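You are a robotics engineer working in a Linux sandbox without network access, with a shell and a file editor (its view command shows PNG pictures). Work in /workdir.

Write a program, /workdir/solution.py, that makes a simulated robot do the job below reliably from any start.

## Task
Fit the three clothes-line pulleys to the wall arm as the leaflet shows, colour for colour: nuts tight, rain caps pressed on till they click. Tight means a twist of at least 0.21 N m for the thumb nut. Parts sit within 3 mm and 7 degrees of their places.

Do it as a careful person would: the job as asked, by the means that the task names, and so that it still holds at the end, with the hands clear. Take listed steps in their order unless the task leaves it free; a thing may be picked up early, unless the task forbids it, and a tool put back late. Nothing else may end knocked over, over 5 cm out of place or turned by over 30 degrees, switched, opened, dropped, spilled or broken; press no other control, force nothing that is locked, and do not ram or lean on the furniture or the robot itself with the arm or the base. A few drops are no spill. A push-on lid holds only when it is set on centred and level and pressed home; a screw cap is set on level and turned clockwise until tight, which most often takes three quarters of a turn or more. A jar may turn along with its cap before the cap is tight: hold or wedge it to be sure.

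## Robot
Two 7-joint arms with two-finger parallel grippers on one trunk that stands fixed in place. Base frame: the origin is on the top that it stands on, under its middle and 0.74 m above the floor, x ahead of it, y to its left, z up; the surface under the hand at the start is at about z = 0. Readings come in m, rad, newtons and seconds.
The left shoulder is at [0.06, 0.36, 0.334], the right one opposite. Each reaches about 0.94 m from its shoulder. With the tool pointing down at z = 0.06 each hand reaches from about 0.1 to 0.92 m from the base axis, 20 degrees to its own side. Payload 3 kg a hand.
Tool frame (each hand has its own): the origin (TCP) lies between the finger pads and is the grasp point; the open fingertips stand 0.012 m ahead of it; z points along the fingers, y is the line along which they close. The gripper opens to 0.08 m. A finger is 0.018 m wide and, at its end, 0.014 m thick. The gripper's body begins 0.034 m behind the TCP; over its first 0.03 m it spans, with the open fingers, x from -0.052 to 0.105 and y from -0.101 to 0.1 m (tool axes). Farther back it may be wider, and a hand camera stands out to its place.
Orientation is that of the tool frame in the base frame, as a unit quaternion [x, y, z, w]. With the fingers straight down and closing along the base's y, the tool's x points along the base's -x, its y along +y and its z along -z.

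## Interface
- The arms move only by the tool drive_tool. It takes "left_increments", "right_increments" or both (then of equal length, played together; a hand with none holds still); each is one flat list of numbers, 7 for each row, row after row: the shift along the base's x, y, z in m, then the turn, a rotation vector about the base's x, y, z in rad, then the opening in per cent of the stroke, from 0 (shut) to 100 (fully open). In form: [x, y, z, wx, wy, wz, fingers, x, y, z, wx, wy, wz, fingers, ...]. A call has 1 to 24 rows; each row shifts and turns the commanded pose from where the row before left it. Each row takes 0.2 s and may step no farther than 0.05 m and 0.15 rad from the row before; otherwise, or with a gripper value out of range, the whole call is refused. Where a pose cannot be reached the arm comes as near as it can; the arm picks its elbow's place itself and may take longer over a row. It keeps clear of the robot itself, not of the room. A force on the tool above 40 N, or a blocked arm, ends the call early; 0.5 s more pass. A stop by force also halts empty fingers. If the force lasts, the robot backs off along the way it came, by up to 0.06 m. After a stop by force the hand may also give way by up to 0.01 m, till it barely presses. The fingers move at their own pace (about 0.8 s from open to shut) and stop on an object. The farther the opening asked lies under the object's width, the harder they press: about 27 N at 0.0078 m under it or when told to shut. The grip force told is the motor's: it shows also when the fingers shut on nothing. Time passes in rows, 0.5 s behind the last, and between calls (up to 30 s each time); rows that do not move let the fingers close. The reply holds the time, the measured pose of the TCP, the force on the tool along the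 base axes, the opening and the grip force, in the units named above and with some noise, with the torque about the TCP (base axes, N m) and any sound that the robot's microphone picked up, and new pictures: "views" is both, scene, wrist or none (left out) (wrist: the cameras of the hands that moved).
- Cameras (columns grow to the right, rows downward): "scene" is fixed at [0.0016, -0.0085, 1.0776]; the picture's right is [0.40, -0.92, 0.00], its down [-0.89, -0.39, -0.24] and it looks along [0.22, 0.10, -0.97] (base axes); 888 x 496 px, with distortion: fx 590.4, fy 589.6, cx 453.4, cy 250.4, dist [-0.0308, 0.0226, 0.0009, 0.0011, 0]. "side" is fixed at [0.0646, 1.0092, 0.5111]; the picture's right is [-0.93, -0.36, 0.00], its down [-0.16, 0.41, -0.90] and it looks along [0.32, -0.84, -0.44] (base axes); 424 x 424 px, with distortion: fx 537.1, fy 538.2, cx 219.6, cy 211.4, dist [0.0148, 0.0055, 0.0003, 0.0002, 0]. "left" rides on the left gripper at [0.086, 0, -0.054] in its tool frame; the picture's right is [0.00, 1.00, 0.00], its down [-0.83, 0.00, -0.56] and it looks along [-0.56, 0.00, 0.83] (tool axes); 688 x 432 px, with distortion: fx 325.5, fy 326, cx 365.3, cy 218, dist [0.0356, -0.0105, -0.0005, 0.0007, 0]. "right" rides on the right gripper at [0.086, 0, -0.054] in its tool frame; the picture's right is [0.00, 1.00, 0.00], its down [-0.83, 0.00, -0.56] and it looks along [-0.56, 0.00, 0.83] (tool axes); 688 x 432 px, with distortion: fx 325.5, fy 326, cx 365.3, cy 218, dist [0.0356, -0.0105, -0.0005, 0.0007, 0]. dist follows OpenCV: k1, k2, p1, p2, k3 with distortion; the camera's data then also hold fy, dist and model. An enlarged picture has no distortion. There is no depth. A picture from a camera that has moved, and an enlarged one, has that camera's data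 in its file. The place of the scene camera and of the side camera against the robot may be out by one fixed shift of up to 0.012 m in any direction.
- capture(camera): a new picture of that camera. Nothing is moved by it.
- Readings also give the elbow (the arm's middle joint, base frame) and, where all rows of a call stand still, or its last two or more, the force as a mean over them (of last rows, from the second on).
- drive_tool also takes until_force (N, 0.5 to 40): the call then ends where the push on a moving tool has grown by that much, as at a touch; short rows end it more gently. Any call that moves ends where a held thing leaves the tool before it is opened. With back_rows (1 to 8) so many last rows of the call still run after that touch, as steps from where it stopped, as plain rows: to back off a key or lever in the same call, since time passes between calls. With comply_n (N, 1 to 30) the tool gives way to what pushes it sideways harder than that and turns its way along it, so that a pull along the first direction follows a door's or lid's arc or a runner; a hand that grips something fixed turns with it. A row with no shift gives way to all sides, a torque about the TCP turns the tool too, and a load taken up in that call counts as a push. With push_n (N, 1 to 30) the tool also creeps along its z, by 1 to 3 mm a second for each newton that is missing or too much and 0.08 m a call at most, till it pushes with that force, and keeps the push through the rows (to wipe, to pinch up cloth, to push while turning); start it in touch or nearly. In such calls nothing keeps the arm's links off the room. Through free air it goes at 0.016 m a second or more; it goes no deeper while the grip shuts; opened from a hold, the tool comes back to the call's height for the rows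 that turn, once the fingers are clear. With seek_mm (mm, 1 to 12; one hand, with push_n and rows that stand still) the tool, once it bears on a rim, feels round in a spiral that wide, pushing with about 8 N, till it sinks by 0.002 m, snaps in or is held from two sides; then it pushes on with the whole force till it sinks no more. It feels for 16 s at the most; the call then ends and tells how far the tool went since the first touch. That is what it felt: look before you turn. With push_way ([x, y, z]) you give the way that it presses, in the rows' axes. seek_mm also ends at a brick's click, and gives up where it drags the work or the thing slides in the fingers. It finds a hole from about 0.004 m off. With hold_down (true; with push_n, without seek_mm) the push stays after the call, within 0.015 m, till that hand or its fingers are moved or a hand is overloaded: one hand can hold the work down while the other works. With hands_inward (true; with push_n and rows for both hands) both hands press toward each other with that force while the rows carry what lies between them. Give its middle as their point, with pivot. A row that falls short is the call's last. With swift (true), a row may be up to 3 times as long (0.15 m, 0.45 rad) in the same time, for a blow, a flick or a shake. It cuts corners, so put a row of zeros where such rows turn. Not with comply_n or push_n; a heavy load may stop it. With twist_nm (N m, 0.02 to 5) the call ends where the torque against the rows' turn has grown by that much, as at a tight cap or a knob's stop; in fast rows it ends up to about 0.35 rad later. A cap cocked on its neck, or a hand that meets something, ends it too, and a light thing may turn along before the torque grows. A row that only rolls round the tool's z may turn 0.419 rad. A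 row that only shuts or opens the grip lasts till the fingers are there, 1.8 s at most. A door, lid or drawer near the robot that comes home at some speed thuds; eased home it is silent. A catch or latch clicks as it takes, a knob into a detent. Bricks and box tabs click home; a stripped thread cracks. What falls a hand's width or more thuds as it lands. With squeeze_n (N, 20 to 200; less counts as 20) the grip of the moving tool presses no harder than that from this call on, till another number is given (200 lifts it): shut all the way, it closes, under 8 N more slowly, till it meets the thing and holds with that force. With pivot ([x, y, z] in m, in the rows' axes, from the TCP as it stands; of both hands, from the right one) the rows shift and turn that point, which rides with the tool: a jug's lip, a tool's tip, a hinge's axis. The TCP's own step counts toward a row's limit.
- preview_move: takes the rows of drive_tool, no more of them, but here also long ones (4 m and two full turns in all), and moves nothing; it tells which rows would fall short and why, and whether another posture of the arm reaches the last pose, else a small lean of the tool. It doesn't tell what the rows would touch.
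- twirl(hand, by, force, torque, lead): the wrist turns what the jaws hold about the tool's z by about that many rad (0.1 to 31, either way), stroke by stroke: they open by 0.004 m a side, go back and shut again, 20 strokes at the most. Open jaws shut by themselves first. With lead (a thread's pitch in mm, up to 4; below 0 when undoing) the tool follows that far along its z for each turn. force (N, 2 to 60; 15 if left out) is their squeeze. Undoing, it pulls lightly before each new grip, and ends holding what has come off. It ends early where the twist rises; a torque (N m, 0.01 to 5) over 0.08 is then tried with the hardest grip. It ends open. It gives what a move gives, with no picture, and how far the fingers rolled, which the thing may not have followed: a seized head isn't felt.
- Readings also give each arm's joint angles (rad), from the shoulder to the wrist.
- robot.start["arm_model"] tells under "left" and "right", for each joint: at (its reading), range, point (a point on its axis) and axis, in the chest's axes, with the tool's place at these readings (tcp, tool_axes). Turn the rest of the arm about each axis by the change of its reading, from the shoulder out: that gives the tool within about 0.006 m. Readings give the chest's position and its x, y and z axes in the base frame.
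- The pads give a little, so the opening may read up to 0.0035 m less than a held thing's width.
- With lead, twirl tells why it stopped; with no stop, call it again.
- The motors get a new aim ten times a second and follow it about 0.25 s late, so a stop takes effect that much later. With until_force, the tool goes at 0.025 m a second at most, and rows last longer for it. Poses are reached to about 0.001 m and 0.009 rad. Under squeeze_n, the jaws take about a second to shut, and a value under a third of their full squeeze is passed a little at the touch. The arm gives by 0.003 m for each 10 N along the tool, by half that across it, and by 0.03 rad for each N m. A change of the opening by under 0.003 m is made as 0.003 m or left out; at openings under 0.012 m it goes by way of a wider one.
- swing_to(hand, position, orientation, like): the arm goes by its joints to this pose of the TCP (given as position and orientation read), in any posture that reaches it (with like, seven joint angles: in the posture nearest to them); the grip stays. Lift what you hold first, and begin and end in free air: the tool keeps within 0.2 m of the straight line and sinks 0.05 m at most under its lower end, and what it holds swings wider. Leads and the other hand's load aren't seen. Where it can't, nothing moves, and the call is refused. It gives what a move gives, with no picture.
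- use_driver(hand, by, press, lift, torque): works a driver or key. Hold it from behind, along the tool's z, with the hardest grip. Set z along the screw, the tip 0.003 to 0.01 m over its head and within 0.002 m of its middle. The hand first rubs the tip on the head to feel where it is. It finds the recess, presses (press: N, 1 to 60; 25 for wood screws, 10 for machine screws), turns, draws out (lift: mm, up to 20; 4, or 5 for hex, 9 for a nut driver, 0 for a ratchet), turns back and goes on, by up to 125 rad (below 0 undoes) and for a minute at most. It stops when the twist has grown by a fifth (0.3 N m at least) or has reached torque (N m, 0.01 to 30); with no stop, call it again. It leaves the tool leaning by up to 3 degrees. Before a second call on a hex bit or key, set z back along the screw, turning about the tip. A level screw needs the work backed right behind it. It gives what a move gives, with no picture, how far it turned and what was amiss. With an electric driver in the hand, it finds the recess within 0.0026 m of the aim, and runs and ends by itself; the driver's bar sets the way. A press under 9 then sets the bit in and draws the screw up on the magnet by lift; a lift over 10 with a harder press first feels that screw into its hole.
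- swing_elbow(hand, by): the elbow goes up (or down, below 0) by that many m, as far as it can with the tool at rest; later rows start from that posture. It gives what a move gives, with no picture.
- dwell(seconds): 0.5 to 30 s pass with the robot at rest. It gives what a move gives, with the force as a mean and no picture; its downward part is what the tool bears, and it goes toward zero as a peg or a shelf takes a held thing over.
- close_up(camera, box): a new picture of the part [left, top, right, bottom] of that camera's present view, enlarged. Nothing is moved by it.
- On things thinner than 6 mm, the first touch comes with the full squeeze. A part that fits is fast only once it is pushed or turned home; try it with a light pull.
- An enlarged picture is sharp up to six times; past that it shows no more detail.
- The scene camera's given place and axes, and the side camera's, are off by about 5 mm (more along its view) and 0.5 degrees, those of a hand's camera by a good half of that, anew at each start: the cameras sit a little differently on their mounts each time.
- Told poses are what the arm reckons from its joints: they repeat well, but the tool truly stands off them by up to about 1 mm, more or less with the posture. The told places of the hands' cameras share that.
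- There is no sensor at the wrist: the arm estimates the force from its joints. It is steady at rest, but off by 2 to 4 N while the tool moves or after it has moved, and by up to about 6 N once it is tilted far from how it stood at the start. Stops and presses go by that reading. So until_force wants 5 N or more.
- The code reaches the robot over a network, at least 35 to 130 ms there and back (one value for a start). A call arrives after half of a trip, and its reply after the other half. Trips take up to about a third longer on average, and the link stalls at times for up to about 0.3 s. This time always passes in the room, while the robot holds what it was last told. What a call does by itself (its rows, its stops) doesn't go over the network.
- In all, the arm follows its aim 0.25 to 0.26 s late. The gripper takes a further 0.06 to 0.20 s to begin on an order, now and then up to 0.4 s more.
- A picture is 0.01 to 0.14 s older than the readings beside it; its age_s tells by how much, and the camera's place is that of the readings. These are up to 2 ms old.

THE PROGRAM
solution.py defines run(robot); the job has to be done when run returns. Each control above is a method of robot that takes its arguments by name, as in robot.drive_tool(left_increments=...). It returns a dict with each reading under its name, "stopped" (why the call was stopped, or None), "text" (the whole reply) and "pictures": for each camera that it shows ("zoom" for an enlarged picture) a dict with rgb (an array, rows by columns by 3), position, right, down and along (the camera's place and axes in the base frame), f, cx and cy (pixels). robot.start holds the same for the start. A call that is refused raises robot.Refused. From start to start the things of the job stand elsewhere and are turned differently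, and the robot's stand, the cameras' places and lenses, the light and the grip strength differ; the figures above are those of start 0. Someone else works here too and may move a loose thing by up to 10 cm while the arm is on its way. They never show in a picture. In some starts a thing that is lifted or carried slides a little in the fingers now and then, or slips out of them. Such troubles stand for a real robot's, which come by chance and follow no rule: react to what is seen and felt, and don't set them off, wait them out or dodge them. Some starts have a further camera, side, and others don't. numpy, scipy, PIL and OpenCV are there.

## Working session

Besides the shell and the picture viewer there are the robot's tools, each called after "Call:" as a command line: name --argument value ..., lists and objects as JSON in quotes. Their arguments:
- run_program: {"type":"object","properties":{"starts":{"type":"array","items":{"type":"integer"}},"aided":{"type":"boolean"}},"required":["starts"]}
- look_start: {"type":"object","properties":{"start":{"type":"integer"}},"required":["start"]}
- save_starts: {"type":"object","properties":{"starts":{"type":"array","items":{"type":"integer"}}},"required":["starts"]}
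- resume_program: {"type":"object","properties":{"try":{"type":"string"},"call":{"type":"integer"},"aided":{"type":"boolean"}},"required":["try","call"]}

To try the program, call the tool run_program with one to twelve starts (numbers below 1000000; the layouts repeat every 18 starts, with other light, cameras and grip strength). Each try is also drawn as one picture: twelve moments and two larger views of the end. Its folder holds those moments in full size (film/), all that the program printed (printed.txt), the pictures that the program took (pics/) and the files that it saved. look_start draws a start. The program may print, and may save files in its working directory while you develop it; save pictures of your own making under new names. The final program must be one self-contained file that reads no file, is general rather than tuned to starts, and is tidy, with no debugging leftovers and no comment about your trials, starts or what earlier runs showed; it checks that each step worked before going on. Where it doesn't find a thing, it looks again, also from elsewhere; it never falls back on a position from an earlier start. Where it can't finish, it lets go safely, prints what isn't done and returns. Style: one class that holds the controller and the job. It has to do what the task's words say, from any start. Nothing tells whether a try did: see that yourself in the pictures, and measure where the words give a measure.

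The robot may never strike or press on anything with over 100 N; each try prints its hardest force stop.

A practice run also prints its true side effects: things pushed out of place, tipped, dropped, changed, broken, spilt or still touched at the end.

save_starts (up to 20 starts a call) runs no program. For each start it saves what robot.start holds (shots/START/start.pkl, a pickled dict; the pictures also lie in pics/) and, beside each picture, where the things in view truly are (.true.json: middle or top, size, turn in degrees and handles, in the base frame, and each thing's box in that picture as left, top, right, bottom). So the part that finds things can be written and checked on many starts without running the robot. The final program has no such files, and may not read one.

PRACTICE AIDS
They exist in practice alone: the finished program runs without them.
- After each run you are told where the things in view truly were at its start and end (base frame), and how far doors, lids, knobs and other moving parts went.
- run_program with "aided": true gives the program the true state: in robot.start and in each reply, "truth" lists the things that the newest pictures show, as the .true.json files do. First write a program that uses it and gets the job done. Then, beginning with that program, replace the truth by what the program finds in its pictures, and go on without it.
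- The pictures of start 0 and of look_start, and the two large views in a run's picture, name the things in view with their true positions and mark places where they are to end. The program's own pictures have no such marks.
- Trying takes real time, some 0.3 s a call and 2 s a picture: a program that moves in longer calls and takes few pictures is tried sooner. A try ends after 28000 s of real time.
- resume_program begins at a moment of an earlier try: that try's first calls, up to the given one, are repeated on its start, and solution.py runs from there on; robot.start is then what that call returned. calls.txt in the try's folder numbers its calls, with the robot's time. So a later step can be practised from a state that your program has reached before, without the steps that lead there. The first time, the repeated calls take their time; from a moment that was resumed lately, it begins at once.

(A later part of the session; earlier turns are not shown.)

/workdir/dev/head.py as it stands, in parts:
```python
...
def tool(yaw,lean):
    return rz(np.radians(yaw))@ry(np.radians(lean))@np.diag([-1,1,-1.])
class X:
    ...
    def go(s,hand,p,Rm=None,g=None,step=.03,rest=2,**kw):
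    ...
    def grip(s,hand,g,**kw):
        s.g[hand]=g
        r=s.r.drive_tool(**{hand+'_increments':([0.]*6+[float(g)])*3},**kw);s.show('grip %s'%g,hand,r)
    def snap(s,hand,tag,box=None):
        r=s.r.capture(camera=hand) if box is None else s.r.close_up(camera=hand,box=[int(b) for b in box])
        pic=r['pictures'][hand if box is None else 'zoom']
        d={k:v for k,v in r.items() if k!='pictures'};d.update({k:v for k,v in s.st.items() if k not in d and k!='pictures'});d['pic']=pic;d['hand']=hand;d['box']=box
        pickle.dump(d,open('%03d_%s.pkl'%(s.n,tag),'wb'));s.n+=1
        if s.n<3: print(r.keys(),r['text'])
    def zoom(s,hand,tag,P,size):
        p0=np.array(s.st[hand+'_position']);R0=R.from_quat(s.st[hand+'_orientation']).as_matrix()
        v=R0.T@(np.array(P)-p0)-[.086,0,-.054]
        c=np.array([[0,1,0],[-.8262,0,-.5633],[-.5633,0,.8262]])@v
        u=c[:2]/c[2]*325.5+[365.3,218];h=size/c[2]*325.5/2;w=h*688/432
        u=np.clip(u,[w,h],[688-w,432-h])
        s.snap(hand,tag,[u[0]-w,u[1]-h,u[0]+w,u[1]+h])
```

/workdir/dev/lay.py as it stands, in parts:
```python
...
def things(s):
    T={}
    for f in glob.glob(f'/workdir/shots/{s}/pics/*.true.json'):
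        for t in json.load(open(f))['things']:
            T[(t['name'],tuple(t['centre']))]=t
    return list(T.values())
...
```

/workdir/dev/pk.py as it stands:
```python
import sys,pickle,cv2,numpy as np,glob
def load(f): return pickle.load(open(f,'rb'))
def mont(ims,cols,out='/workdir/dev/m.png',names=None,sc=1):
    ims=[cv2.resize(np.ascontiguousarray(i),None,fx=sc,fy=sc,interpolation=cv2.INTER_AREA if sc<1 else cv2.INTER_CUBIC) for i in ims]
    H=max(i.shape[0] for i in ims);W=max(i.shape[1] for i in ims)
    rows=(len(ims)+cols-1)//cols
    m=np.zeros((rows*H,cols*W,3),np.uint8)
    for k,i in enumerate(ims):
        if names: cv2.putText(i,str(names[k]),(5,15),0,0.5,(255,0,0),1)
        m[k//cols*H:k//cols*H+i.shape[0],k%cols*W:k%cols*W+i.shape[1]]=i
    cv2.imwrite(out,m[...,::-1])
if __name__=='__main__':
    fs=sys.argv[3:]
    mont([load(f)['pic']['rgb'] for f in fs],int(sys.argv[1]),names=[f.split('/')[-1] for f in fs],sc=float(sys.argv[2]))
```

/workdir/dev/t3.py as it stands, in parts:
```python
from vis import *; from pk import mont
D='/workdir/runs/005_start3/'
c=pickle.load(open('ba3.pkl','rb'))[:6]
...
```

```bash
mkdir -p /workdir/src; cd /workdir/src; cat > a_core.py <<'EOF'
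import itertools
from types import SimpleNamespace as Bag

import cv2
import numpy as np
from scipy.spatial.transform import Rotation

MM = 0.001
UP = np.array([0.0, 0.0, 1.0])


# ---------------------------------------------------------------- geometry

def unit(v):
    return v / (np.linalg.norm(v, axis=-1, keepdims=True) + 1e-12)


def wrap(angle, period=2 * np.pi):
    return (angle + period / 2) % period - period / 2


def spin(axis, angle):
    """Rotation matrices about the x (0), y (1) or z (2) axis; angle may be an array."""
    angle = np.asarray(angle, float)
    i, j = (axis + 1) % 3, (axis + 2) % 3
    m = np.zeros(angle.shape + (3, 3))
    m[..., axis, axis] = 1
    m[..., i, i] = m[..., j, j] = np.cos(angle)
    m[..., j, i] = np.sin(angle)
    m[..., i, j] = -np.sin(angle)
    return m


def frame(position=(0, 0, 0), axes=np.eye(3)):
    pose = np.eye(4)
    pose[:3, :3], pose[:3, 3] = axes, position
    return pose


def flat(x, y, z=0.0, yaw=0.0):
    return frame((x, y, z), spin(2, yaw))


def invert(pose):
    return frame(-pose[:3, :3].T @ pose[:3, 3], pose[:3, :3].T)


def carry(pose, points):
    return np.asarray(points) @ pose[:3, :3].T + pose[:3, 3]


def shifted(pose, by):
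    return frame(pose[:3, 3] + by, pose[:3, :3])


def rotvec(axes):
    return Rotation.from_matrix(axes).as_rotvec()


def turned(vector):
    return Rotation.from_rotvec(vector).as_matrix()


def yaw_of(pose):
    return np.arctan2(pose[1, 0], pose[0, 0])


def tilt_of(pose):
    return np.arccos(np.clip(pose[2, 2], -1, 1))


# ---------------------------------------------------------------- shapes

def make_shape(rings=(), lines=(), walls=(), boxes=(), step=1.5):
    """A model, given in mm: circles (x, radius, z) and lines (a, b[, step]) that show as
    edges, and the upright cylinders (x, radius, z0, z1) and boxes (low, high) it is made of."""
    points, tangents = [np.zeros((0, 3))], [np.zeros((0, 3))]
    for x, radius, z in rings:
        a = np.linspace(0, 2 * np.pi, int(np.clip(2 * np.pi * radius / step, 14, 64)), endpoint=False)
        points.append(np.c_[x + radius * np.cos(a), radius * np.sin(a), z + 0 * a])
        tangents.append(np.c_[-np.sin(a), np.cos(a), 0 * a])
    for a, b, *own in lines:
        a, b = np.array(a, float), np.array(b, float)
        length = np.linalg.norm(b - a)
        count = max(2, int(length / (own[0] if own else step)))
        inset = min(1.5 / length, 0.35)
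        points.append(a + np.linspace(inset, 1 - inset, count)[:, None] * (b - a))
        tangents.append(np.tile(unit(b - a), (count, 1)))
    return Bag(points=np.vstack(points) * MM, tangents=np.vstack(tangents),
               walls=np.reshape(walls, (-1, 4)) * MM, boxes=np.reshape(boxes, (-1, 2, 3)) * MM)


def rectangle(x0, x1, y0, y1, z, step=1.5):
    corners = [(x0, y0, z), (x1, y0, z), (x1, y1, z), (x0, y1, z)]
    return [(corners[i - 1], corners[i], step) for i in range(4)]


def outline(shape, eye):
    """Points and directions of a shape's edges and silhouettes for an eye in its own frame."""
    points, tangents = [shape.points], [shape.tangents]
    for x, radius, z0, z1 in shape.walls:
        away = np.array([eye[0] - x, eye[1]])
        reach = np.linalg.norm(away)
        if z1 - z0 < 6 * MM or reach < 2.5 * radius:
            continue
        z = np.arange(z0 + 1.5 * MM, z1 - 1.4 * MM, max(1.5 * MM, (z1 - z0) / 14))
        for side in (-1, 1):
            a = np.arctan2(away[1], away[0]) + side * np.arccos(radius / reach)
            points.append(np.c_[0 * z + x + radius * np.cos(a), 0 * z + radius * np.sin(a), z])
            tangents.append(np.tile(UP, (len(z), 1)))
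    return np.vstack(points), np.vstack(tangents)


def distance(shape, points):
    """Signed distance from points in a shape's frame to its body."""
    best = np.full(points.shape[:-1], 1.0)
    outside = [np.stack([np.hypot(points[..., 0] - x, points[..., 1]) - radius,
                         np.abs(points[..., 2] - (z0 + z1) / 2) - (z1 - z0) / 2], -1)
               for x, radius, z0, z1 in shape.walls]
    outside += [np.abs(points - (low + high) / 2) - (high - low) / 2 for low, high in shape.boxes]
    for d in outside:
        best = np.minimum(best, np.linalg.norm(np.maximum(d, 0), axis=-1) + np.minimum(d.max(-1), 0))
    return best


def blocked(shape, points, eye, grow):
    """Which points (in a shape's frame) the shape, grown by that much, hides from the eye."""
    way = eye - points
    way = np.where(np.abs(way) < 1e-9, 1e-9, way)
    hit = np.zeros(len(points), bool)
    for low, high in shape.boxes:
        a, b = (low - grow - points) / way, (high + grow - points) / way
        hit |= np.maximum(np.minimum(a, b).max(1), 0) < np.minimum(np.maximum(a, b).min(1), 1)
    for x, radius, z0, z1 in shape.walls:
        p = points[:, :2] - (x, 0)
        square = (way[:, :2] ** 2).sum(1)
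        middle = -(p * way[:, :2]).sum(1) / square
        half = np.sqrt(np.maximum(middle ** 2 - ((p ** 2).sum(1) - (radius + grow) ** 2) / square, 0))
        a, b = (z0 - grow - points[:, 2]) / way[:, 2], (z1 + grow - points[:, 2]) / way[:, 2]
        hit |= (np.max([np.minimum(a, b), middle - half, 0 * a], 0)
                < np.min([np.maximum(a, b), middle + half, 0 * a + 1], 0))
    return hit


FINGER_EDGES = [((6.2, 0.5, 12.2), (9.2, 9.6, 9.8)), ((8.4, 14.35, 10.3), (8.7, 14.4, -5.3)),
                ((8.95, 8.15, -5.25), (-8.9, 8.1, -5.35)), ((-8.8, 0.3, -4.9), (-8.95, 8.5, -5.05)),
                ((-9.15, 0.13, -4.95), (-9.05, 0.04, 1.45)), ((8.75, 0.2, -4.95), (9.0, 8.3, -5.15)),
                ((9.0, 15.55, -5.55), (9.75, 21.25, -15.2)), ((8.85, 8.0, -5.45), (10.2, 16.9, -20.9)),
                ((-9.15, 8.15, -5.65), (-9.7, 12.4, -13.1))]
FINGER_BOXES = [((-9, -0.5, -5.5), (9, 14.5, 12)), ((-10, 8, -13), (10, 20, -5)),
                ((-10.5, 12, -22), (10.5, 25, -13)), ((-10.5, 13, -34), (10.5, 27, -22))]


def finger_shapes(gap):
    """The fingers at an opening: their edges as the hand's camera sees them, and their bodies."""
    def both(pairs):
        return [[(x, side * (y + gap / MM / 2), z) for x, y, z in pair] for pair in pairs for side in (-1, 1)]
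    return make_shape(lines=both(FINGER_EDGES), step=1.0), make_shape(boxes=np.sort(both(FINGER_BOXES), 1))


# ---------------------------------------------------------------- pictures

def make_view(picture, mount=np.eye(4), screens=()):
    """A picture with its camera, corrected by mount, and the (shape, pose) pairs that hide things."""
    u, _, vt = np.linalg.svd(np.array([picture["right"], picture["down"], picture["along"]]).T)
    rgb = np.ascontiguousarray(picture["rgb"])
    return Bag(rgb=rgb, tone=cv2.GaussianBlur(np.sqrt(rgb.astype(np.float32) + 8) * 16, (0, 0), 0.7),
               pose=frame(picture["position"], u @ vt) @ mount, screens=list(screens),
               focal=np.array([picture["f"], picture.get("fy", picture["f"])]),
               centre=np.array([picture["cx"], picture["cy"]]),
               lens=np.array(picture.get("dist", np.zeros(5)), float))


def project(view, points):
    c = carry(invert(view.pose), points)
    depth = np.maximum(c[..., 2], 1e-4)
    x, y = c[..., 0] / depth, c[..., 1] / depth
    x, y = np.clip(x, -3, 3), np.clip(y, -3, 3)
    r = np.minimum(x * x + y * y, 2.2)
    k1, k2, p1, p2, k3 = view.lens
    k = 1 + r * (k1 + r * (k2 + r * k3))
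    return np.stack([x * k + 2 * p1 * x * y + p2 * (r + 2 * x * x),
                     y * k + p1 * (r + 2 * y * y) + 2 * p2 * x * y], -1) * view.focal + view.centre


def on_level(view, pixels, z):
    """Where the rays through pixels meet the level plane at height z."""
    matrix = np.array([[view.focal[0], 0, view.centre[0]], [0, view.focal[1], view.centre[1]], [0, 0, 1]])
    plain = cv2.undistortPoints(np.array(pixels, float).reshape(-1, 1, 2), matrix, view.lens).reshape(-1, 2)
    rays = np.c_[plain, np.ones(len(plain))] @ view.pose[:3, :3].T
    return view.pose[:3, 3] + rays * (z - view.pose[2, 3]) / np.minimum(rays[:, 2:], -1e-3)


def sample(image, pixels):
    pixels = np.asarray(pixels, np.float32)
    return cv2.remap(image, pixels[..., 0], pixels[..., 1], cv2.INTER_LINEAR, borderMode=cv2.BORDER_REPLICATE)


def in_sight(view, points, others=()):
    pixels = project(view, points)
    seen = np.all((pixels > 3) & (pixels < np.array(view.rgb.shape[1::-1]) - 4), 1)
    for shape, pose in [*view.screens, *others]:
        back = invert(pose)
        seen &= ~blocked(shape, carry(back, points), carry(back, view.pose[:3, 3]), 0.6 * MM)
    return seen


def visible_outline(view, shape, pose, others=()):
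    eye = carry(invert(pose), view.pose[:3, 3])
    points, tangents = outline(shape, eye)
    keep = ~blocked(shape, points, eye, -0.15 * MM) & in_sight(view, carry(pose, points), others)
    return points[keep], tangents[keep]


def find_edges(view, points, tangents, reach):
    """Looks across each model edge, up to reach (m) away, for an edge in the picture that runs
    the same way. Gives its pixel, the normal, the pixels to a metre there and its strength."""
    pixels = project(view, points)
    along = unit(project(view, points + tangents * 1e-4) - pixels)
    normals = along[:, ::-1] * (-1, 1)
    scale = view.focal[0] / np.linalg.norm(points - view.pose[:3, 3], axis=1)
    width = max(1.5, reach * np.median(scale))
    offsets = np.arange(-np.ceil(width) - 1, np.ceil(width) + 1.1, 0.5)
    spread = max(1.0, 0.5 * MM * np.median(scale))
    lanes = [sample(view.tone, (pixels + k * spread * along)[:, None] + offsets[:, None] * normals[:, None])
             for k in (-1, -0.5, 0, 0.5, 1)]
    profile = np.mean(lanes, 0)
    slope = np.linalg.norm(profile[:, 2:] - profile[:, :-2], axis=2)
    aside = np.linalg.norm(lanes[-1] - lanes[0], axis=2)[:, 2:-2] / (2 * spread)
    offsets, middle = offsets[2:-2], slope[:, 1:-1]
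    peaks = (middle >= slope[:, 2:]) & (middle > slope[:, :-2]) & (aside < 0.6 * middle)
    merit = peaks * np.sqrt(middle) * np.exp(-0.5 * (offsets / width) ** 2)
    rows, best = np.arange(len(points)), merit.argmax(1)
    a, b, c = (slope[rows, best + k] for k in range(3))
    offset = offsets[best] + np.clip(0.25 * (a - c) / np.minimum(a - 2 * b + c, -1e-6), -0.5, 0.5)
    return pixels + offset[:, None] * normals, normals, scale, b * (merit.max(1) > 0)


def fit(shape, pose, views, freedom, reaches, others=()):
    """Moves a shape from pose till its edges lie on those in the views. freedom is how far it may
    be off, along and about its own axes. Gives the pose and the share of its edges that were found."""
    change, freedom = np.zeros(6), np.array(freedom, float)

    def at(change):
        return pose @ frame(change[:3], turned(change[3:]))

    share = 0.0
    for reach in reaches:
        marks = []
        for view in views:
            now = at(change)
            points, tangents = visible_outline(view, shape, now, others)
            if len(points):
                marks.append((view, points, *find_edges(view, carry(now, points), tangents @ now[:3, :3].T, reach)))
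        if sum(len(mark[1]) for mark in marks) < 12:
            return pose, 0.0
        scale = np.concatenate([mark[4] for mark in marks])
        strength = np.concatenate([mark[5] for mark in marks])
        noise = np.hypot(0.25, 0.06 * MM * scale)

        def misses(change):
            now = at(change)
            return np.concatenate([((project(view, carry(now, points)) - found) * normals).sum(1)
                                   for view, points, found, normals, _, _ in marks])

        miss = misses(change)
        slopes = np.array([(misses(change + step) - miss) / 1e-5 for step in np.eye(6) * 1e-5]).T
        step = np.zeros(6)
        for share_of_reach in (0.6, 0.4, 0.25, 0.15, 0.1):
            width = np.maximum(share_of_reach * reach * scale, 1.5 * noise)
            weight = np.clip(strength / 6 - 0.3, 0, 1) / (1 + ((miss + slopes @ step) / width) ** 2) ** 2 / width ** 2
            step = -np.linalg.solve(slopes.T @ (slopes * weight[:, None]) + np.diag(freedom ** -2),
                                    slopes.T @ (weight * miss) + change / freedom ** 2)
        change = change + step
        share = np.mean((np.abs(miss + slopes @ step) < 2.5 * noise) & (strength > 2.5))
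    return at(change), share
EOF
cd ../dev; cat > v2.py <<'EOF'
import sys;sys.path.insert(0,'/workdir/src')
from a_core import *
import pickle,glob
from pk import mont
np.set_printoptions(precision=3,suppress=True,linewidth=160)
def tool_of(d,h): return frame(d[h+'_position'],Rotation.from_quat(d[h+'_orientation']).as_matrix())
def load(f,mount=np.eye(4),scr=True):
    d=pickle.load(open(f,'rb'));h=d['hand'];T=tool_of(d,h)
    v=make_view(d['pic'],mount,[(finger_shapes(d[h+'_finger_gap'])[1],T)] if scr else []);v.tool=T;v.gap=d[h+'_finger_gap'];v.d=d;return v
def calib(views):
    T=views[0].tool;S,sh=fit(finger_shapes(views[0].gap)[0],T,views,[4*MM]*3+[.01]*3,np.array([4,3,2,1,.6,.4,.3])*MM)
    C=views[0].pose;return invert(C)@T@invert(S)@C,sh
def draw(v,shape,pose,im=None,col=(255,0,0),others=()):
    im=np.uint8(255*(v.rgb/255)**.7) if im is None else im
    P,_=visible_outline(v,shape,pose,others)
    if len(P):
      for u in project(v,carry(pose,P)): cv2.circle(im,tuple(int(a) for a in np.round(u*16)),12,col,-1,cv2.LINE_AA,4)
    return im
def p6(T): return np.r_[T[:3,3]*1000,np.degrees(rotvec(T[:3,:3]))]
EOF
cat > t4.py <<'EOF'
from v2 import *
from scipy.optimize import least_squares
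D='/workdir/runs/005_start3/'
g=lambda p:sorted(glob.glob(D+p))
for pat in ('00[0-2]*','00[12]*','000*','00[3-5]*','027*','031*','045*'):
    M,sh=calib([load(f,scr=False) for f in g(pat)]);print(pat,p6(M),sh)
MR=calib([load(f,scr=False) for f in g('00[0-2]*')])[0]
for pat in ('054*','057*','060*'):
    ML,sh=calib([load(f,scr=False) for f in g(pat)]);print(pat,p6(ML),sh)
def dims(name,mk,x0,pose,files,M,extra=None):
    views=[load(f,M) for f in files];x=np.array(x0,float)
    pose,sh=fit(mk(x),pose,views,[3*MM]*2+[1*MM,1e-4,1e-4,.05],np.array([3,2,1.5,1,.6])*MM)
    for reach in (1,.8,.6,.5,.4,.3):
        E=[]
        for v in views:
            eye=carry(invert(pose),v.pose[:3,3]);P,T=outline(mk(x),eye);keep=~blocked(mk(x),P,eye,-.15*MM)&in_sight(v,carry(pose,P))
            e,n,s,b=find_edges(v,carry(pose,P),T@pose[:3,:3].T,reach*MM);E.append((eye,e,n,keep&(b>2.5),s))
        n0=[len(e[1]) for e in E]
        def res(y):
            o=[]
            for k,(v,(eye,e,n,ok,s)) in enumerate(zip(views,E)):
                P,_=outline(mk(y[:len(x)]),eye)
                if len(P)!=len(e): return np.full(1+sum(q[3].sum() for q in E)+len(y)-1,10.)
                o.append((((project(v,carry(pose,P)+y[len(x)+3*k:][:3]*MM)-e)*n).sum(1)/s/MM)[ok])
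            o=np.concatenate(o);return np.r_[np.sign(o)*np.sqrt(np.log1p((o/(.25*reach))**2)),(y[:len(x)]-x0)/1.,y[len(x):]/.15]
        y=least_squares(res,np.r_[x,np.zeros(3*len(views))],max_nfev=15,diff_step=None).x;x=y[:len(x)]
        pose=shifted(pose,y[len(x):].reshape(-1,3).mean(0)*MM)
    print(name,x,p6(pose),sh,[round(fit(mk(x),pose,[v],[1*MM]*3+[1e-4,1e-4,.05],np.array([1,.6,.4])*MM)[1],2) for v in views])
    return [draw(v,mk(x),pose) for v in views]
def ring_shape(rings,walls):
    s=make_shape(rings=[(0,10,z) for r,z in rings],walls=[(0,r,np.round(a),np.round(b)) for r,a,b in walls],step=1.5);n=len(s.points)//len(rings)
    s.points[:,:2]*=np.repeat([r/10 for r,z in rings],n)[:,None];return s
ims=[]
ims+=dims('bush',lambda x:ring_shape([(x[0],0),(x[0],x[1]),(x[2],x[3]),(x[4],x[3]),(x[5],x[1])],[(x[0],0,3),(x[5],3,23)]),[13,3,6.2,24,4.4,7],flat(.437,.428,.004),g('*bushz*'),ML)[:2]
ims+=dims('pulley',lambda x:ring_shape([(x[0],x[1]),(x[2],x[1]),(x[0],0),(x[3],x[4])],[(29,16,18),(29,0,2),(22,2,16)]),[29,18,8.5,29,2],flat(.437,.515,.004),g('*pulz*'),ML)[:2]
ims+=dims('nut',lambda x:ring_shape([(x[0],x[1]),(x[2],x[1]),(x[0],0)],[(x[0],0,14)]),[14.6,14,5],flat(.43,-.171,.004),g('*nutz*'),MR)[:2]
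ims+=dims('cap',lambda x:ring_shape([(x[0],x[1]),(x[0],0)],[(x[0],0,15)]),[8,15],flat(.432,-.225,.004),g('*capz*'),MR)[:1]
def gd(x):
    s=make_shape(lines=rectangle(-35,35,-12,12,32,2)+[((a*35,b*12,5),(a*35,b*12,29),2) for a in (-1,1) for b in (-1,1)]+[((a*35,-12,5),(a*35,12,5),2) for a in (-1,1)],boxes=[((-35,-12,29),(35,12,32)),((-35,-12,5),(-32,12,32)),((32,-12,5),(35,12,32))])
    s.points*=[x[0]/35,x[1]/12,1];s.points[:,2]=np.interp(s.points[:,2],[.005,.032],[x[4]*MM,x[2]*MM]);r=ring_shape([(x[3],x[2])],[])
    s.points=np.vstack([s.points,r.points]);s.tangents=np.vstack([s.tangents,r.tangents]);return s
ims+=dims('guard',gd,[35,12,32,4.6,5],flat(.435,-.111,.004,.035),g('*guardz*'),MR)[1:3]
mont(ims,3,sc=.9)
EOF
time python3 t4.py
```

```text
00[0-2]* [ 0.469 -0.451  1.248 -1.022 -0.723  0.729] 0.45202020202020204
00[12]* [-0.289 -0.559  1.231 -1.071 -0.439  0.545] 0.43434343434343436
000* [ 0.068 -0.553  1.273 -1.112 -0.541  0.635] 0.46464646464646464
00[3-5]* [ 1.013  2.683  4.321 -0.093 -0.071  0.111] 0.9419191919191919
027* [-1.195  0.553  0.667 -0.588 -0.281  0.006] 0.4292929292929293
031* [-1.023 -0.567  1.165 -1.163 -0.261  0.208] 0.4797979797979798
045* [ 0.788  2.148  4.895 -0.293  0.009  0.17 ] 0.9444444444444444
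054* [ 1.861 -2.702 -0.495 -1.342 -0.75   0.395] 0.494949494949495
057* [ 1.435 -1.922 -1.124 -0.656 -0.283  0.236] 0.45454545454545453
060* [ 2.983 -0.223  2.934 -0.76  -0.112  0.172] 0.8041237113402062
bush [12.878  3.85   6.782 23.48   4.233  7.385] [436.713 428.786   5.285  -0.     -0.     -0.   ] 0.26519337016574585 [np.float64(0.92), np.float64(0.91), np.float64(0.96)]
pulley [28.788 17.402  8.5   28.77   2.883] [437.312 515.089   4.269  -0.      0.      0.   ] 0.44753086419753085 [np.float64(0.93), np.float64(1.0), np.float64(0.93)]
nut [15.044 12.998  5.   ] [ 430.76  -172.581    3.171    0.      -0.      -0.   ] 0.20113314447592068 [np.float64(0.54), np.float64(0.18), np.float64(0.4)]
cap [ 8.026 13.303] [ 432.941 -228.29     2.533    0.      -0.      -0.   ] 0.20920502092050208 [np.float64(0.42), np.float64(0.98), np.float64(0.66)]
guard [35.398 12.306 31.486  4.6    5.486] [ 436.694 -112.648    4.307    0.      -0.       1.182] 0.30087390761548066 [np.float64(0.78), np.float64(0.77), np.float64(0.82), np.float64(0.46), np.float64(0.77)]
real	0m10.373s
user	0m12.789s
sys	0m0.224s
```

View /workdir/dev/m.png

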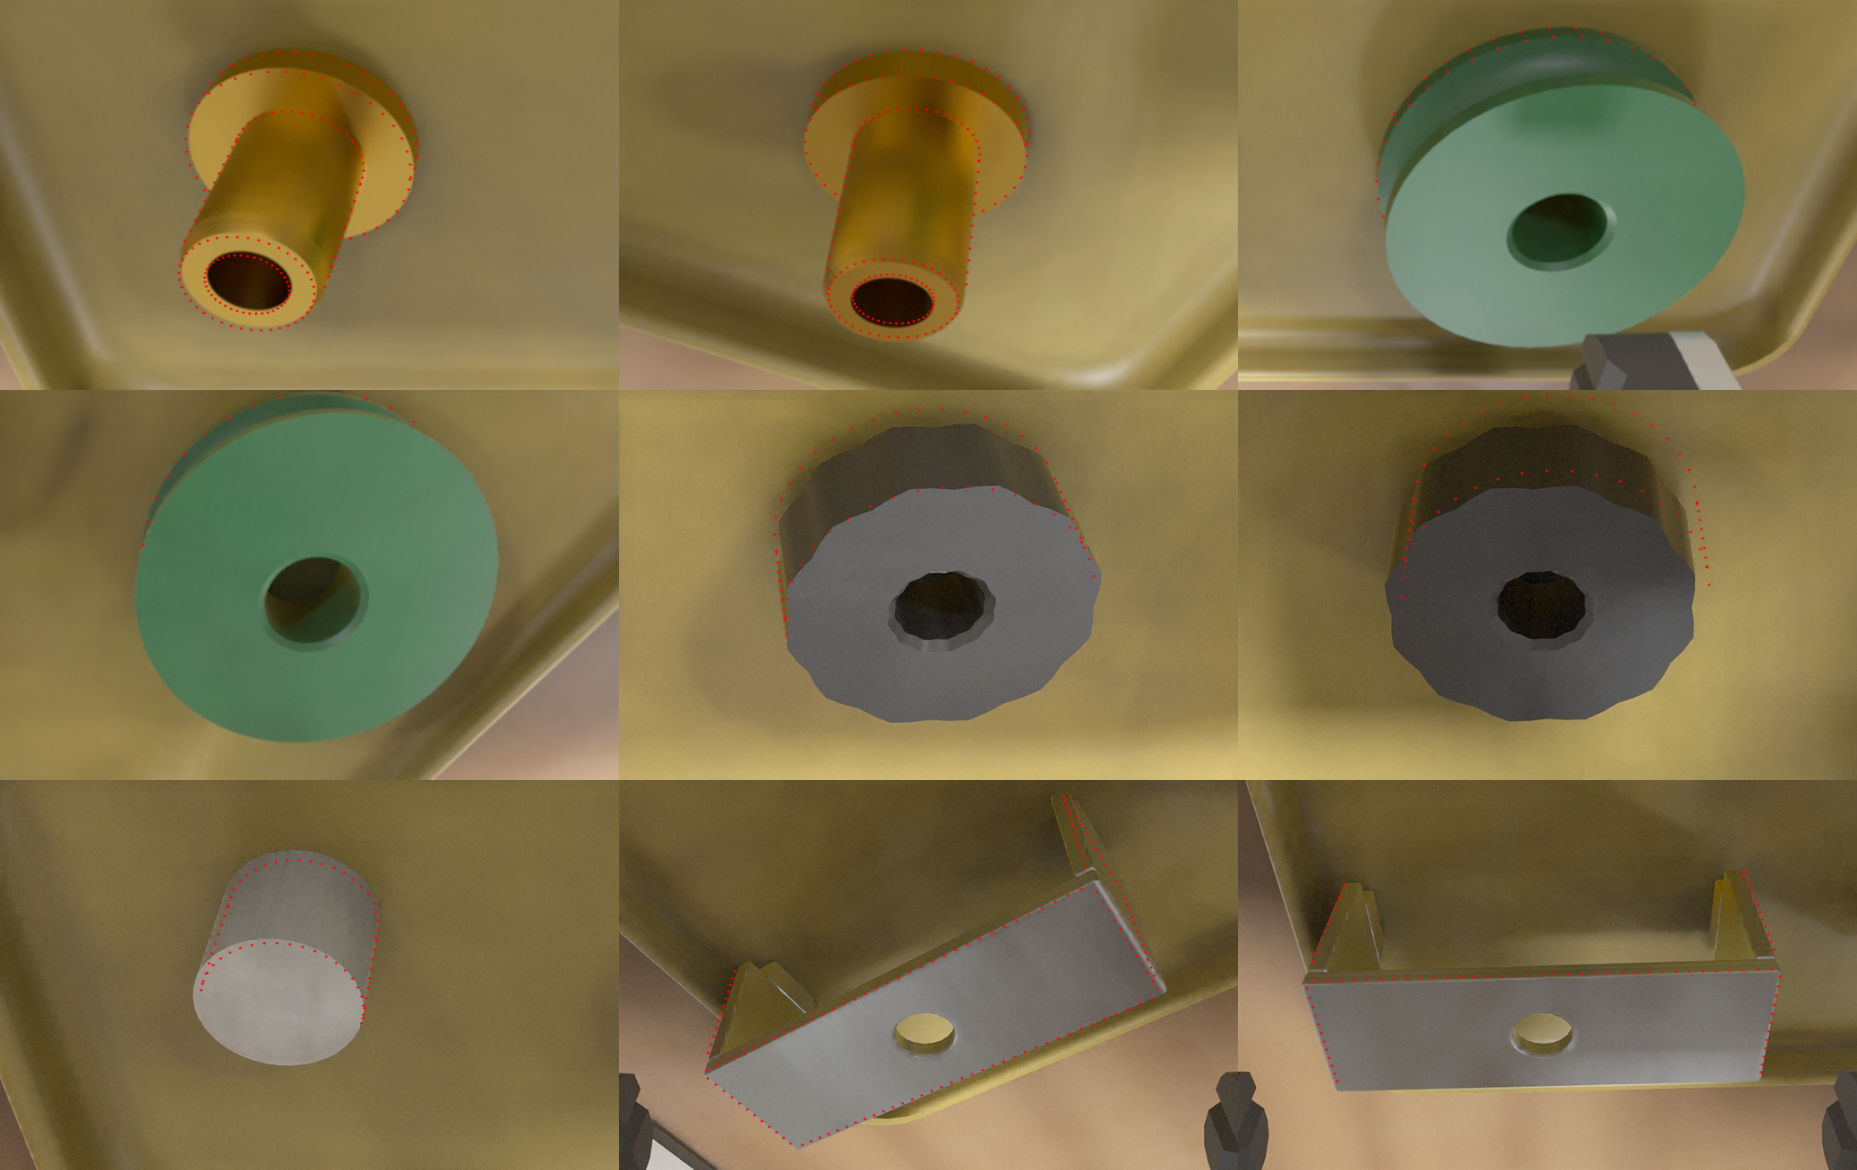

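```bash
cd /workdir/src; cat >> a_core.py <<'EOF'


def edge_field(tone, blur):
    """Twice the direction of each pixel's edge as a vector: near 1 long at a clear edge, else short."""
    gx, gy = (cv2.Sobel(tone, cv2.CV_32F, dx, 1 - dx, scale=0.125) for dx in (1, 0))
    xx, yy, xy = (gx * gx).sum(2), (gy * gy).sum(2), (gx * gy).sum(2)
    size = np.sqrt(xx + yy)
    crest = np.clip((size - cv2.GaussianBlur(size, (0, 0), 2.0)) / (0.25 * size + 0.7), 0, 1)
    field = np.dstack([xx - yy, 2 * xy]) * (crest / (xx + yy + 6.0))[..., None]
    return cv2.GaussianBlur(field, (0, 0), blur) * np.float32(max(1.0, blur))


def lattice(half, step):
    axes = [np.arange(-int(h / step), int(h / step) + 1) * step for h in half]
    return np.stack(np.meshgrid(*axes, indexing="ij"), -1).reshape(-1, len(half))


def search(shape, poses, view, half, step, others=(), keep=4):
    """Tries the poses at shifts of up to half along the base axes, and gives the best few
    that lie apart, by how well the picture's edges match."""
    shifts = lattice(half, step)
    scale = view.focal[0] / np.linalg.norm(poses[0][:3, 3] - view.pose[:3, 3])
    field = edge_field(view.tone, max(0.7, 0.45 * step * scale))
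    scores = np.zeros((len(poses), len(shifts)))
    for row, pose in zip(scores, poses):
        points, tangents = visible_outline(view, shape, pose, others)
        if len(points) < 10:
            continue
        thin = slice(None, None, max(1, len(points) // 90))
        points, tangents = carry(pose, points[thin]), tangents[thin] @ pose[:3, :3].T
        t = unit(project(view, points + tangents * 1e-4) - project(view, points))
        wanted = np.c_[t[:, 1] ** 2 - t[:, 0] ** 2, -2 * t[:, 0] * t[:, 1]].astype(np.float32)
        for i in range(0, len(shifts), 4000):
            found = sample(field, project(view, points + shifts[i:i + 4000, None]))
            row[i:i + 4000] = np.maximum((found * wanted).sum(2), 0).mean(1)
    best = []
    for _ in range(keep):
        i, j = np.unravel_index(scores.argmax(), scores.shape)
        best.append(shifted(poses[i], shifts[j]))
        scores[i, np.linalg.norm(shifts - shifts[j], axis=1) < 2.1 * step] = -1
    return best


def locate(shape, poses, views, half, step, freedom, others=(), keep=4):
    """A coarse search in the first view, then a fine fit in all. Gives the pose and its merit."""
    reaches = [r for r in (3 * MM, 2 * MM) if r < 1.6 * step] + [1.2 * MM, 0.7 * MM, 0.4 * MM, 0.3 * MM]
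    starts = search(shape, poses, views[0], half, step, others, keep)
    return max((fit(shape, start, views, freedom, reaches, others) for start in starts), key=lambda f: f[1])
EOF
cd ../dev; python3 - <<'EOF'
s=open('v2.py').read()
s=s.replace("S,sh=fit(finger_shapes(views[0].gap)[0],T,views,[4*MM]*3+[.01]*3,np.array([4,3,2,1,.6,.4,.3])*MM)","S,sh=locate(finger_shapes(views[0].gap)[0],[T],views,[9*MM]*3,.8*MM,[3*MM]*3+[.008]*3)")
open('v2.py','w').write(s)
s=open('t4.py').read()
s=s.replace("pose,sh=fit(mk(x),pose,views,[3*MM]*2+[1*MM,1e-4,1e-4,.05],np.array([3,2,1.5,1,.6])*MM)","pose,sh=locate(mk(x),[pose],views,[3*MM,3*MM,1*MM],.5*MM,[2*MM]*2+[1*MM,1e-4,1e-4,.05])")
s=s.replace("keep=~blocked(mk(x),P,eye,-.15*MM)","keep=~blocked(mk(x0),outline(mk(x0),eye)[0],eye,-.15*MM)")
s=s.replace("return [draw(v,mk(x),pose) for v in views]","sh=mk(x);sh.walls[:,3]-=.5*MM;sh.boxes[:,1]-=.3*MM;return [draw(v,sh,pose) for v in views]")
s=s.replace("[round(fit(mk(x),pose,[v],[1*MM]*3+[1e-4,1e-4,.05],np.array([1,.6,.4])*MM)[1],2) for v in views]","")
open('t4.py','w').write(s)
EOF
time python3 t4.py
```

```text
00[0-2]* [ 1.008  2.514  4.397 -0.194 -0.059  0.102] 0.9671717171717171
00[12]* [ 0.967  2.498  4.399 -0.197 -0.048  0.097] 0.98989898989899
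000* [ 0.943  2.558  4.406 -0.205 -0.006  0.071] 0.9494949494949495
00[3-5]* [ 1.006  2.684  4.32  -0.092 -0.068  0.11 ] 0.9444444444444444
027* [ 0.616  2.648  4.389 -0.172  0.061 -0.006] 0.9494949494949495
031* [ 0.386  2.335  4.555 -0.274  0.226  0.   ] 0.9747474747474747
045* [ 0.781  2.153  4.891 -0.289  0.012  0.169] 0.9494949494949495
054* [ 2.943  0.41   2.867 -0.394 -0.177  0.153] 0.882051282051282
057* [ 2.343  0.257  2.671 -0.362  0.3   -0.161] 0.8666666666666667
060* [ 2.935 -0.151  2.894 -0.712 -0.093  0.157] 0.8092783505154639
bush [12.863  3.886  6.761 23.51   4.228  7.372] [436.592 428.916   5.43    0.     -0.     -0.   ] 0.287292817679558
pulley [28.924 17.636  8.934 28.792  2.676] [437.317 515.069   4.287   0.      0.      0.   ] 0.47058823529411764
nut [14.739 13.562  5.001] [ 429.902 -171.319    4.662   -0.       0.      -0.   ] 0.5070821529745042
cap [ 8.046 14.019] [ 432.221 -225.234    3.583    0.      -0.      -0.   ] 0.7824267782426778
guard [34.775 11.986 31.858  4.638  5.543] [ 434.797 -110.871    3.783    0.       0.       2.275] 0.7280813214739518
real	0m13.347s
user	0m16.279s
sys	0m0.607s
```

```bash
cd /workdir; (cat dev/head.py; cat <<'EOF'
def run(robot):
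    x=X(robot);S=np.array([.335,.145,0]);Z=np.array([0,0,1.])
    x.go('left',[0.42,0.3,0.33],tool(0,0))
    def cal(h):
        x.go(h,S+[0,0,.12],tool(0,0),g=100,rest=4);x.snap(h,'cal'+h)
        x.snap(h,'cal'+h,[80,290,306,432]);x.snap(h,'cal'+h,[424,290,650,432]);x.zoom(h,'cal'+h,S+.04*Z,.11)
    def pick(h,P,Rm,w,tag,sq=30):
        tcp=np.array(P)-Rm[:,2]*.0035
        x.go(h,tcp+.07*Z,Rm,g=w);x.go(h,tcp+.03*Z,Rm,rest=4);x.zoom(h,tag+'z',np.array(P)-.006*Z,.07 if w>70 else .045)
        x.go(h,tcp,Rm,step=.01);x.go(h,tcp,Rm);x.grip(h,0,squeeze_n=sq);x.snap(h,tag+'held0',[215,243,515,431])
        x.go(h,tcp+.085*Z,Rm,step=.02);x.snap(h,tag+'held',[215,243,515,431])
    def put(h,up,Rm,tag,zend):
        t=S+(.068+up)*Z-Rm[:,2]*.0035
        x.go(h,t+.015*Z,Rm);x.go(h,t+.004*Z,Rm,rest=4);x.go(h,t+.004*Z,Rm,rest=3);x.snap(h,tag+'over');x.snap(h,tag+'overz',[165,180,565,431])
        t[2]=zend+up-Rm[2,2]*.0035
        x.go(h,t,Rm,step=.004,rest=0,until_force=8);x.snap(h,tag+'down',[165,180,565,431])
    def leave(h,w,tag):
        x.grip(h,w);p=np.array(x.st[h+'_position']);x.go(h,[p[0],p[1],.115],step=.02);x.zoom(h,tag+'left',S+.04*Z,.08)
    h='left';cal(h)
    x.go(h,[.42,.40,.13],tool(0,0))
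    pick(h,[.437,.428,.024],tool(0,0),40,'bush');x.go(h,[.42,.3,.12]);put(h,.020,tool(0,0),'bush',.012);leave(h,40,'bush')
    x.go(h,[.42,.40,.13],tool(0,0))
    pick(h,[.437,.515,.0175],tool(20,20),95,'pul');x.go(h,[.42,.3,.12],tool(0,20));put(h,.0135,tool(0,20),'pul',.022);leave(h,95,'pul')
    x.go(h,[.40,.55,.3],tool(0,0))
    h='right';x.go(h,[.42,-.2,.3],tool(0,0));cal(h)
    x.go(h,[.42,-.1,.13],tool(92.3,0))
    pick(h,[.4348,-.1109,.030],tool(92.3,0),100,'guard');x.go(h,[.37,.05,.125],tool(0,0));put(h,.026,tool(0,0),'guard',.006);leave(h,100,'guard')
    x.go(h,[.42,-.15,.13],tool(90,0))
    pick(h,[.43,-.1713,.0145],tool(90,0),55,'nut');x.go(h,[.37,.05,.12],tool(90,0));put(h,.0105,tool(90,0),'nut',.038)
EOF
) > solution.py
```

```text
(no output)
```

Call:
run_program --starts '[3]' --aided true

```text
start 3: the program ran to its end; ended at 124 s after 94 calls; force stops 0; side effects: line nut2 is still touched; picture: runs/006_start3/film.png
truly, at the start (base frame, m): wall arm middle [0.335, 0.17, 0.034], turned -90.0 degrees; axle bush middle [0.253, 0.428, 0.016], turned -90.0 degrees; green pulley middle [0.437, 0.515, 0.013], turned -90.0 degrees; line guard middle [0.236, -0.119, 0.02], turned 2.0 degrees; axle bush middle [0.345, 0.428, 0.016], turned -90.0 degrees; red pulley middle [0.253, 0.515, 0.013], turned -90.0 degrees; line guard middle [0.336, -0.115, 0.02], turned 2.0 degrees; axle bush middle [0.437, 0.428, 0.016], turned -90.0 degrees; blue pulley middle [0.345, 0.515, 0.013], turned -90.0 degrees; line guard middle [0.435, -0.111, 0.02], turned 2.0 degrees; thumb nut middle [0.246, -0.179, 0.011], turned -88.0 degrees; rain cap middle [0.248, -0.233, 0.013], turned -88.0 degrees; thumb nut middle [0.338, -0.175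, 0.011], turned -88.0 degrees; rain cap middle [0.34, -0.229, 0.013], turned -88.0 degrees; thumb nut middle [0.43, -0.171, 0.011], turned -88.0 degrees; rain cap middle [0.432, -0.225, 0.013], turned -88.0 degrees
truly, at the end (base frame, m): wall arm middle [0.335, 0.17, 0.034], turned -90.0 degrees; axle bush middle [0.253, 0.428, 0.016], turned -90.0 degrees; green pulley middle [0.335, 0.145, 0.041], turned -109.0 degrees; line guard middle [0.236, -0.119, 0.02], turned 2.0 degrees; axle bush middle [0.345, 0.428, 0.016], turned -90.0 degrees; red pulley middle [0.253, 0.515, 0.013], turned -90.0 degrees; line guard middle [0.336, -0.115, 0.02], turned 2.0 degrees; axle bush middle [0.335, 0.145, 0.026], turned -90.0 degrees; blue pulley middle [0.345, 0.515, 0.013], turned -90.0 degrees; line guard middle [0.335, 0.146, 0.037], turned -89.0 degrees; thumb nut middle [0.246, -0.179, 0.011], turned -88.0 degrees; rain cap middle [0.248, -0.233, 0.013], turned -88.0 degrees; thumb nut middle [0.338, -0.175, 0.011], turned -88.0 degrees; rain cap middle [0.34, -0.229, 0.013], turned -88.0 degrees; thumb nut middle [0.335, 0.145, 0.06], turned -81.0 degrees; rain cap middle [0.432, -0.225, 0.013], turned -88.0 degrees
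None 98.4 []
go [0.3355, 0.1458, 0.115] -> [0.3353, 0.1452, 0.1154] F [0.8, 0.4, -0.5] T [-0.11, 0.1, 0.02] gap 0.0796 0.1 [0.56, 0.47, 0.51, 2.12, -0.37, 0.64, 1.32] None 100.2 []
go [0.42, -0.15, 0.13] -> [0.4199, -0.1499, 0.1287] F [0.9, -0.3, 0.2] T [0.03, 0.36, 0.0] gap 0.0796 0.2 [-0.24, 0.03, 0.76, 2.68, -0.05, 0.44, -1.0] None 103.8 []
go [0.43, -0.1713, 0.088] -> [0.4298, -0.1711, 0.0882] F [-0.5, 1.0, 0.2] T [-0.04, -0.21, 0.06] gap 0.0447 0.0 [-0.28, 0.2, 0.67, 2.66, -0.38, 0.35, -0.82] None 105.1 []
go [0.43, -0.1713, 0.048] -> [0.4303, -0.1714, 0.0486] F [0.2, 0.6, 0.2] T [-0.12, -0.1, 0.15] gap 0.0447 0.1 [-0.13, 0.34, 0.48, 2.62, -0.62, 0.26, -0.65] None 106.8 []
go [0.43, -0.1713, 0.018] -> [0.4294, -0.1712, 0.0178] F [1.2, 0.9, 0.4] T [-0.1, 0.13, 0.15] gap 0.0447 0.1 [-0.03, 0.44, 0.35, 2.58, -0.74, 0.2, -0.55] None 108.7 []
go [0.43, -0.1713, 0.018] -> [0.4303, -0.1711, 0.0178] F [1.0, -0.1, 0.5] T [0.0, 0.04, 0.13] gap 0.0447 0.0 [-0.03, 0.44, 0.35, 2.57, -0.73, 0.22, -0.55] None 109.8 []
grip 0 -> [0.4303, -0.1711, 0.0177] F [1.1, -0.2, 0.7] T [0.01, 0.06, 0.14] gap 0.0293 25.8 [-0.02, 0.44, 0.35, 2.57, -0.74, 0.22, -0.55] None 112.0 []
go [0.43, -0.1713, 0.103] -> [0.4296, -0.1715, 0.1033] F [0.3, 0.6, 0.4] T [-0.02, 0.18, -0.14] gap 0.0293 25.9 [-0.33, 0.14, 0.75, 2.67, -0.27, 0.38, -0.91] None 114.0 []
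go [0.37, 0.05, 0.12] -> [0.3701, 0.0504, 0.1206] F [1.5, -0.9, 1.3] T [0.13, -0.13, -0.03] gap 0.029 25.3 [0.16, 0.36, 0.73, 2.34, -0.45, 0.58, -0.33] None 116.6 []
go [0.335, 0.145, 0.097] -> [0.3351, 0.1445, 0.0964] F [0.8, 0.6, 0.2] T [-0.16, -0.04, 0.13] gap 0.029 25.0 [0.42, 0.56, 0.65, 2.1, -0.55, 0.65, -0.13] None 118.4 []
go [0.335, 0.145, 0.086] -> [0.3351, 0.1451, 0.086] F [0.0, 0.6, 0.4] T [-0.03, -0.07, 0.11] gap 0.029 24.4 [0.44, 0.58, 0.62, 2.09, -0.58, 0.64, -0.11] None 119.9 []
go [0.335, 0.145, 0.086] -> [0.3352, 0.145, 0.0859] F [0.2, 0.3, 0.7] T [-0.1, -0.02, 0.09] gap 0.029 24.8 [0.43, 0.58, 0.63, 2.1, -0.57, 0.63, -0.12] None 121.3 []
go [0.335, 0.145, 0.052] -> [0.3351, 0.1454, 0.0662] F [0.2, 0.5, 0.3] T [-0.05, -0.02, 0.13] gap 0.029 24.6 [0.46, 0.62, 0.59, 2.09, -0.61, 0.6, -0.09] stopped in row 8 (right hand): the force on the tool changed by as much as was asked; the commanded pose now lies on the row's line, as far along as the tool got 123.5 ["stopped in row 8 (right hand): the force on the tool changed by as much as was asked; the commanded pose now lies on the row's line, as far along as the tool got"]
```

```bash
cd /workdir/runs/006_start3; grep -v dict_keys printed.txt | sed -E 's/\[[-0-9., ]{30,}\] (None|stopped)/\1/; s/; the commanded pose now lies on the row.s line, as far along as the tool got//g; s/\["stopped.*//' | grep -n 'grip\|stopped\|0.335, 0.145, 0.0[0-5]\|\[\x27' | cut -c1-220; ls *.pkl | tr '\n' ' '; python3 ../../dev/pk.py 4 .68 *bushheld0* *bushoverz* *bushdown* *bushleft* *pulheld.* *puloverz* *puldown* *pulleft* *guardheld.* *guardoverz* *guarddown* *guardleft* *nutheld0* *nutoverz* *nutdown*
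```

```text
8:grip 0 -> [0.4373, 0.4282, 0.0277] F [-1.4, 0.6, 1.2] T [-0.11, 0.07, 0.21] gap 0.0143 23.5 None 17.1 []
14:go [0.335, 0.145, 0.0355] -> [0.3355, 0.1452, 0.0373] F [0.7, 0.9, 0.8] T [-0.14, 0.17, 0.21] gap 0.0143 24.0 stopped in row 16 (left hand): the force on the tool changed by as much as was asked 30.1 
15:grip 40 -> [0.3355, 0.1452, 0.0372] F [0.7, 0.8, 0.6] T [-0.16, 0.17, 0.22] gap 0.0323 0.0 None 31.6 []
22:grip 0 -> [0.4384, 0.5155, 0.0209] F [-1.2, -0.9, -0.4] T [0.21, -0.21, 0.33] gap 0.0563 25.0 None 44.5 []
28:go [0.3362, 0.145, 0.0388] -> [0.3364, 0.1451, 0.0514] F [-0.5, 0.2, -0.1] T [0.09, -0.16, 0.27] gap 0.0561 24.7 stopped in row 12 (left hand): the force on the tool changed by as much as was asked 57.1 
29:grip 95 -> [0.3356, 0.1447, 0.0514] F [0.1, 0.1, 0.6] T [0.16, -0.01, 0.28] gap 0.0761 0.1 None 58.8 []
39:grip 0 -> [0.4353, -0.1111, 0.0341] F [0.8, 0.2, 1.0] T [-0.19, -0.02, 0.24] gap 0.0697 25.9 None 82.7 []
45:go [0.335, 0.145, 0.0355] -> [0.3356, 0.1459, 0.0508] F [0.5, 0.2, -0.4] T [-0.12, 0.0, 0.28] gap 0.0697 25.9 stopped in row 15 (right hand): the force on the tool changed by as much as was asked 96.8 
46:grip 100 -> [0.3355, 0.1458, 0.0512] F [0.4, 0.8, 0.3] T [-0.16, 0.04, 0.28] gap 0.0796 0.1 None 98.4 []
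53:grip 0 -> [0.4303, -0.1711, 0.0177] F [1.1, -0.2, 0.7] T [0.01, 0.06, 0.14] gap 0.0293 25.8 None 112.0 []
59:go [0.335, 0.145, 0.052] -> [0.3351, 0.1454, 0.0662] F [0.2, 0.5, 0.3] T [-0.05, -0.02, 0.13] gap 0.029 24.6 stopped in row 8 (right hand): the force on the tool changed by as much as was asked 123.5 
000_calleft.pkl 001_calleft.pkl 002_calleft.pkl 003_calleft.pkl 004_bushz.pkl 005_bushheld0.pkl 006_bushheld.pkl 007_bushover.pkl 008_bushoverz.pkl 009_bushdown.pkl 010_bushleft.pkl 011_pulz.pkl 012_pulheld0.pkl 013_pulheld.pkl 014_pulover.pkl 015_puloverz.pkl 016_puldown.pkl 017_pulleft.pkl 018_calright.pkl 019_calright.pkl 020_calright.pkl 021_calright.pkl 022_guardz.pkl 023_guardheld0.pkl 024_guardheld.pkl 025_guardover.pkl 026_guardoverz.pkl 027_guarddown.pkl 028_guardleft.pkl 029_nutz.pkl 030_nutheld0.pkl 031_nutheld.pkl 032_nutover.pkl 033_nutoverz.pkl 034_nutdown.pkl grep: warning: stray \ before x
```

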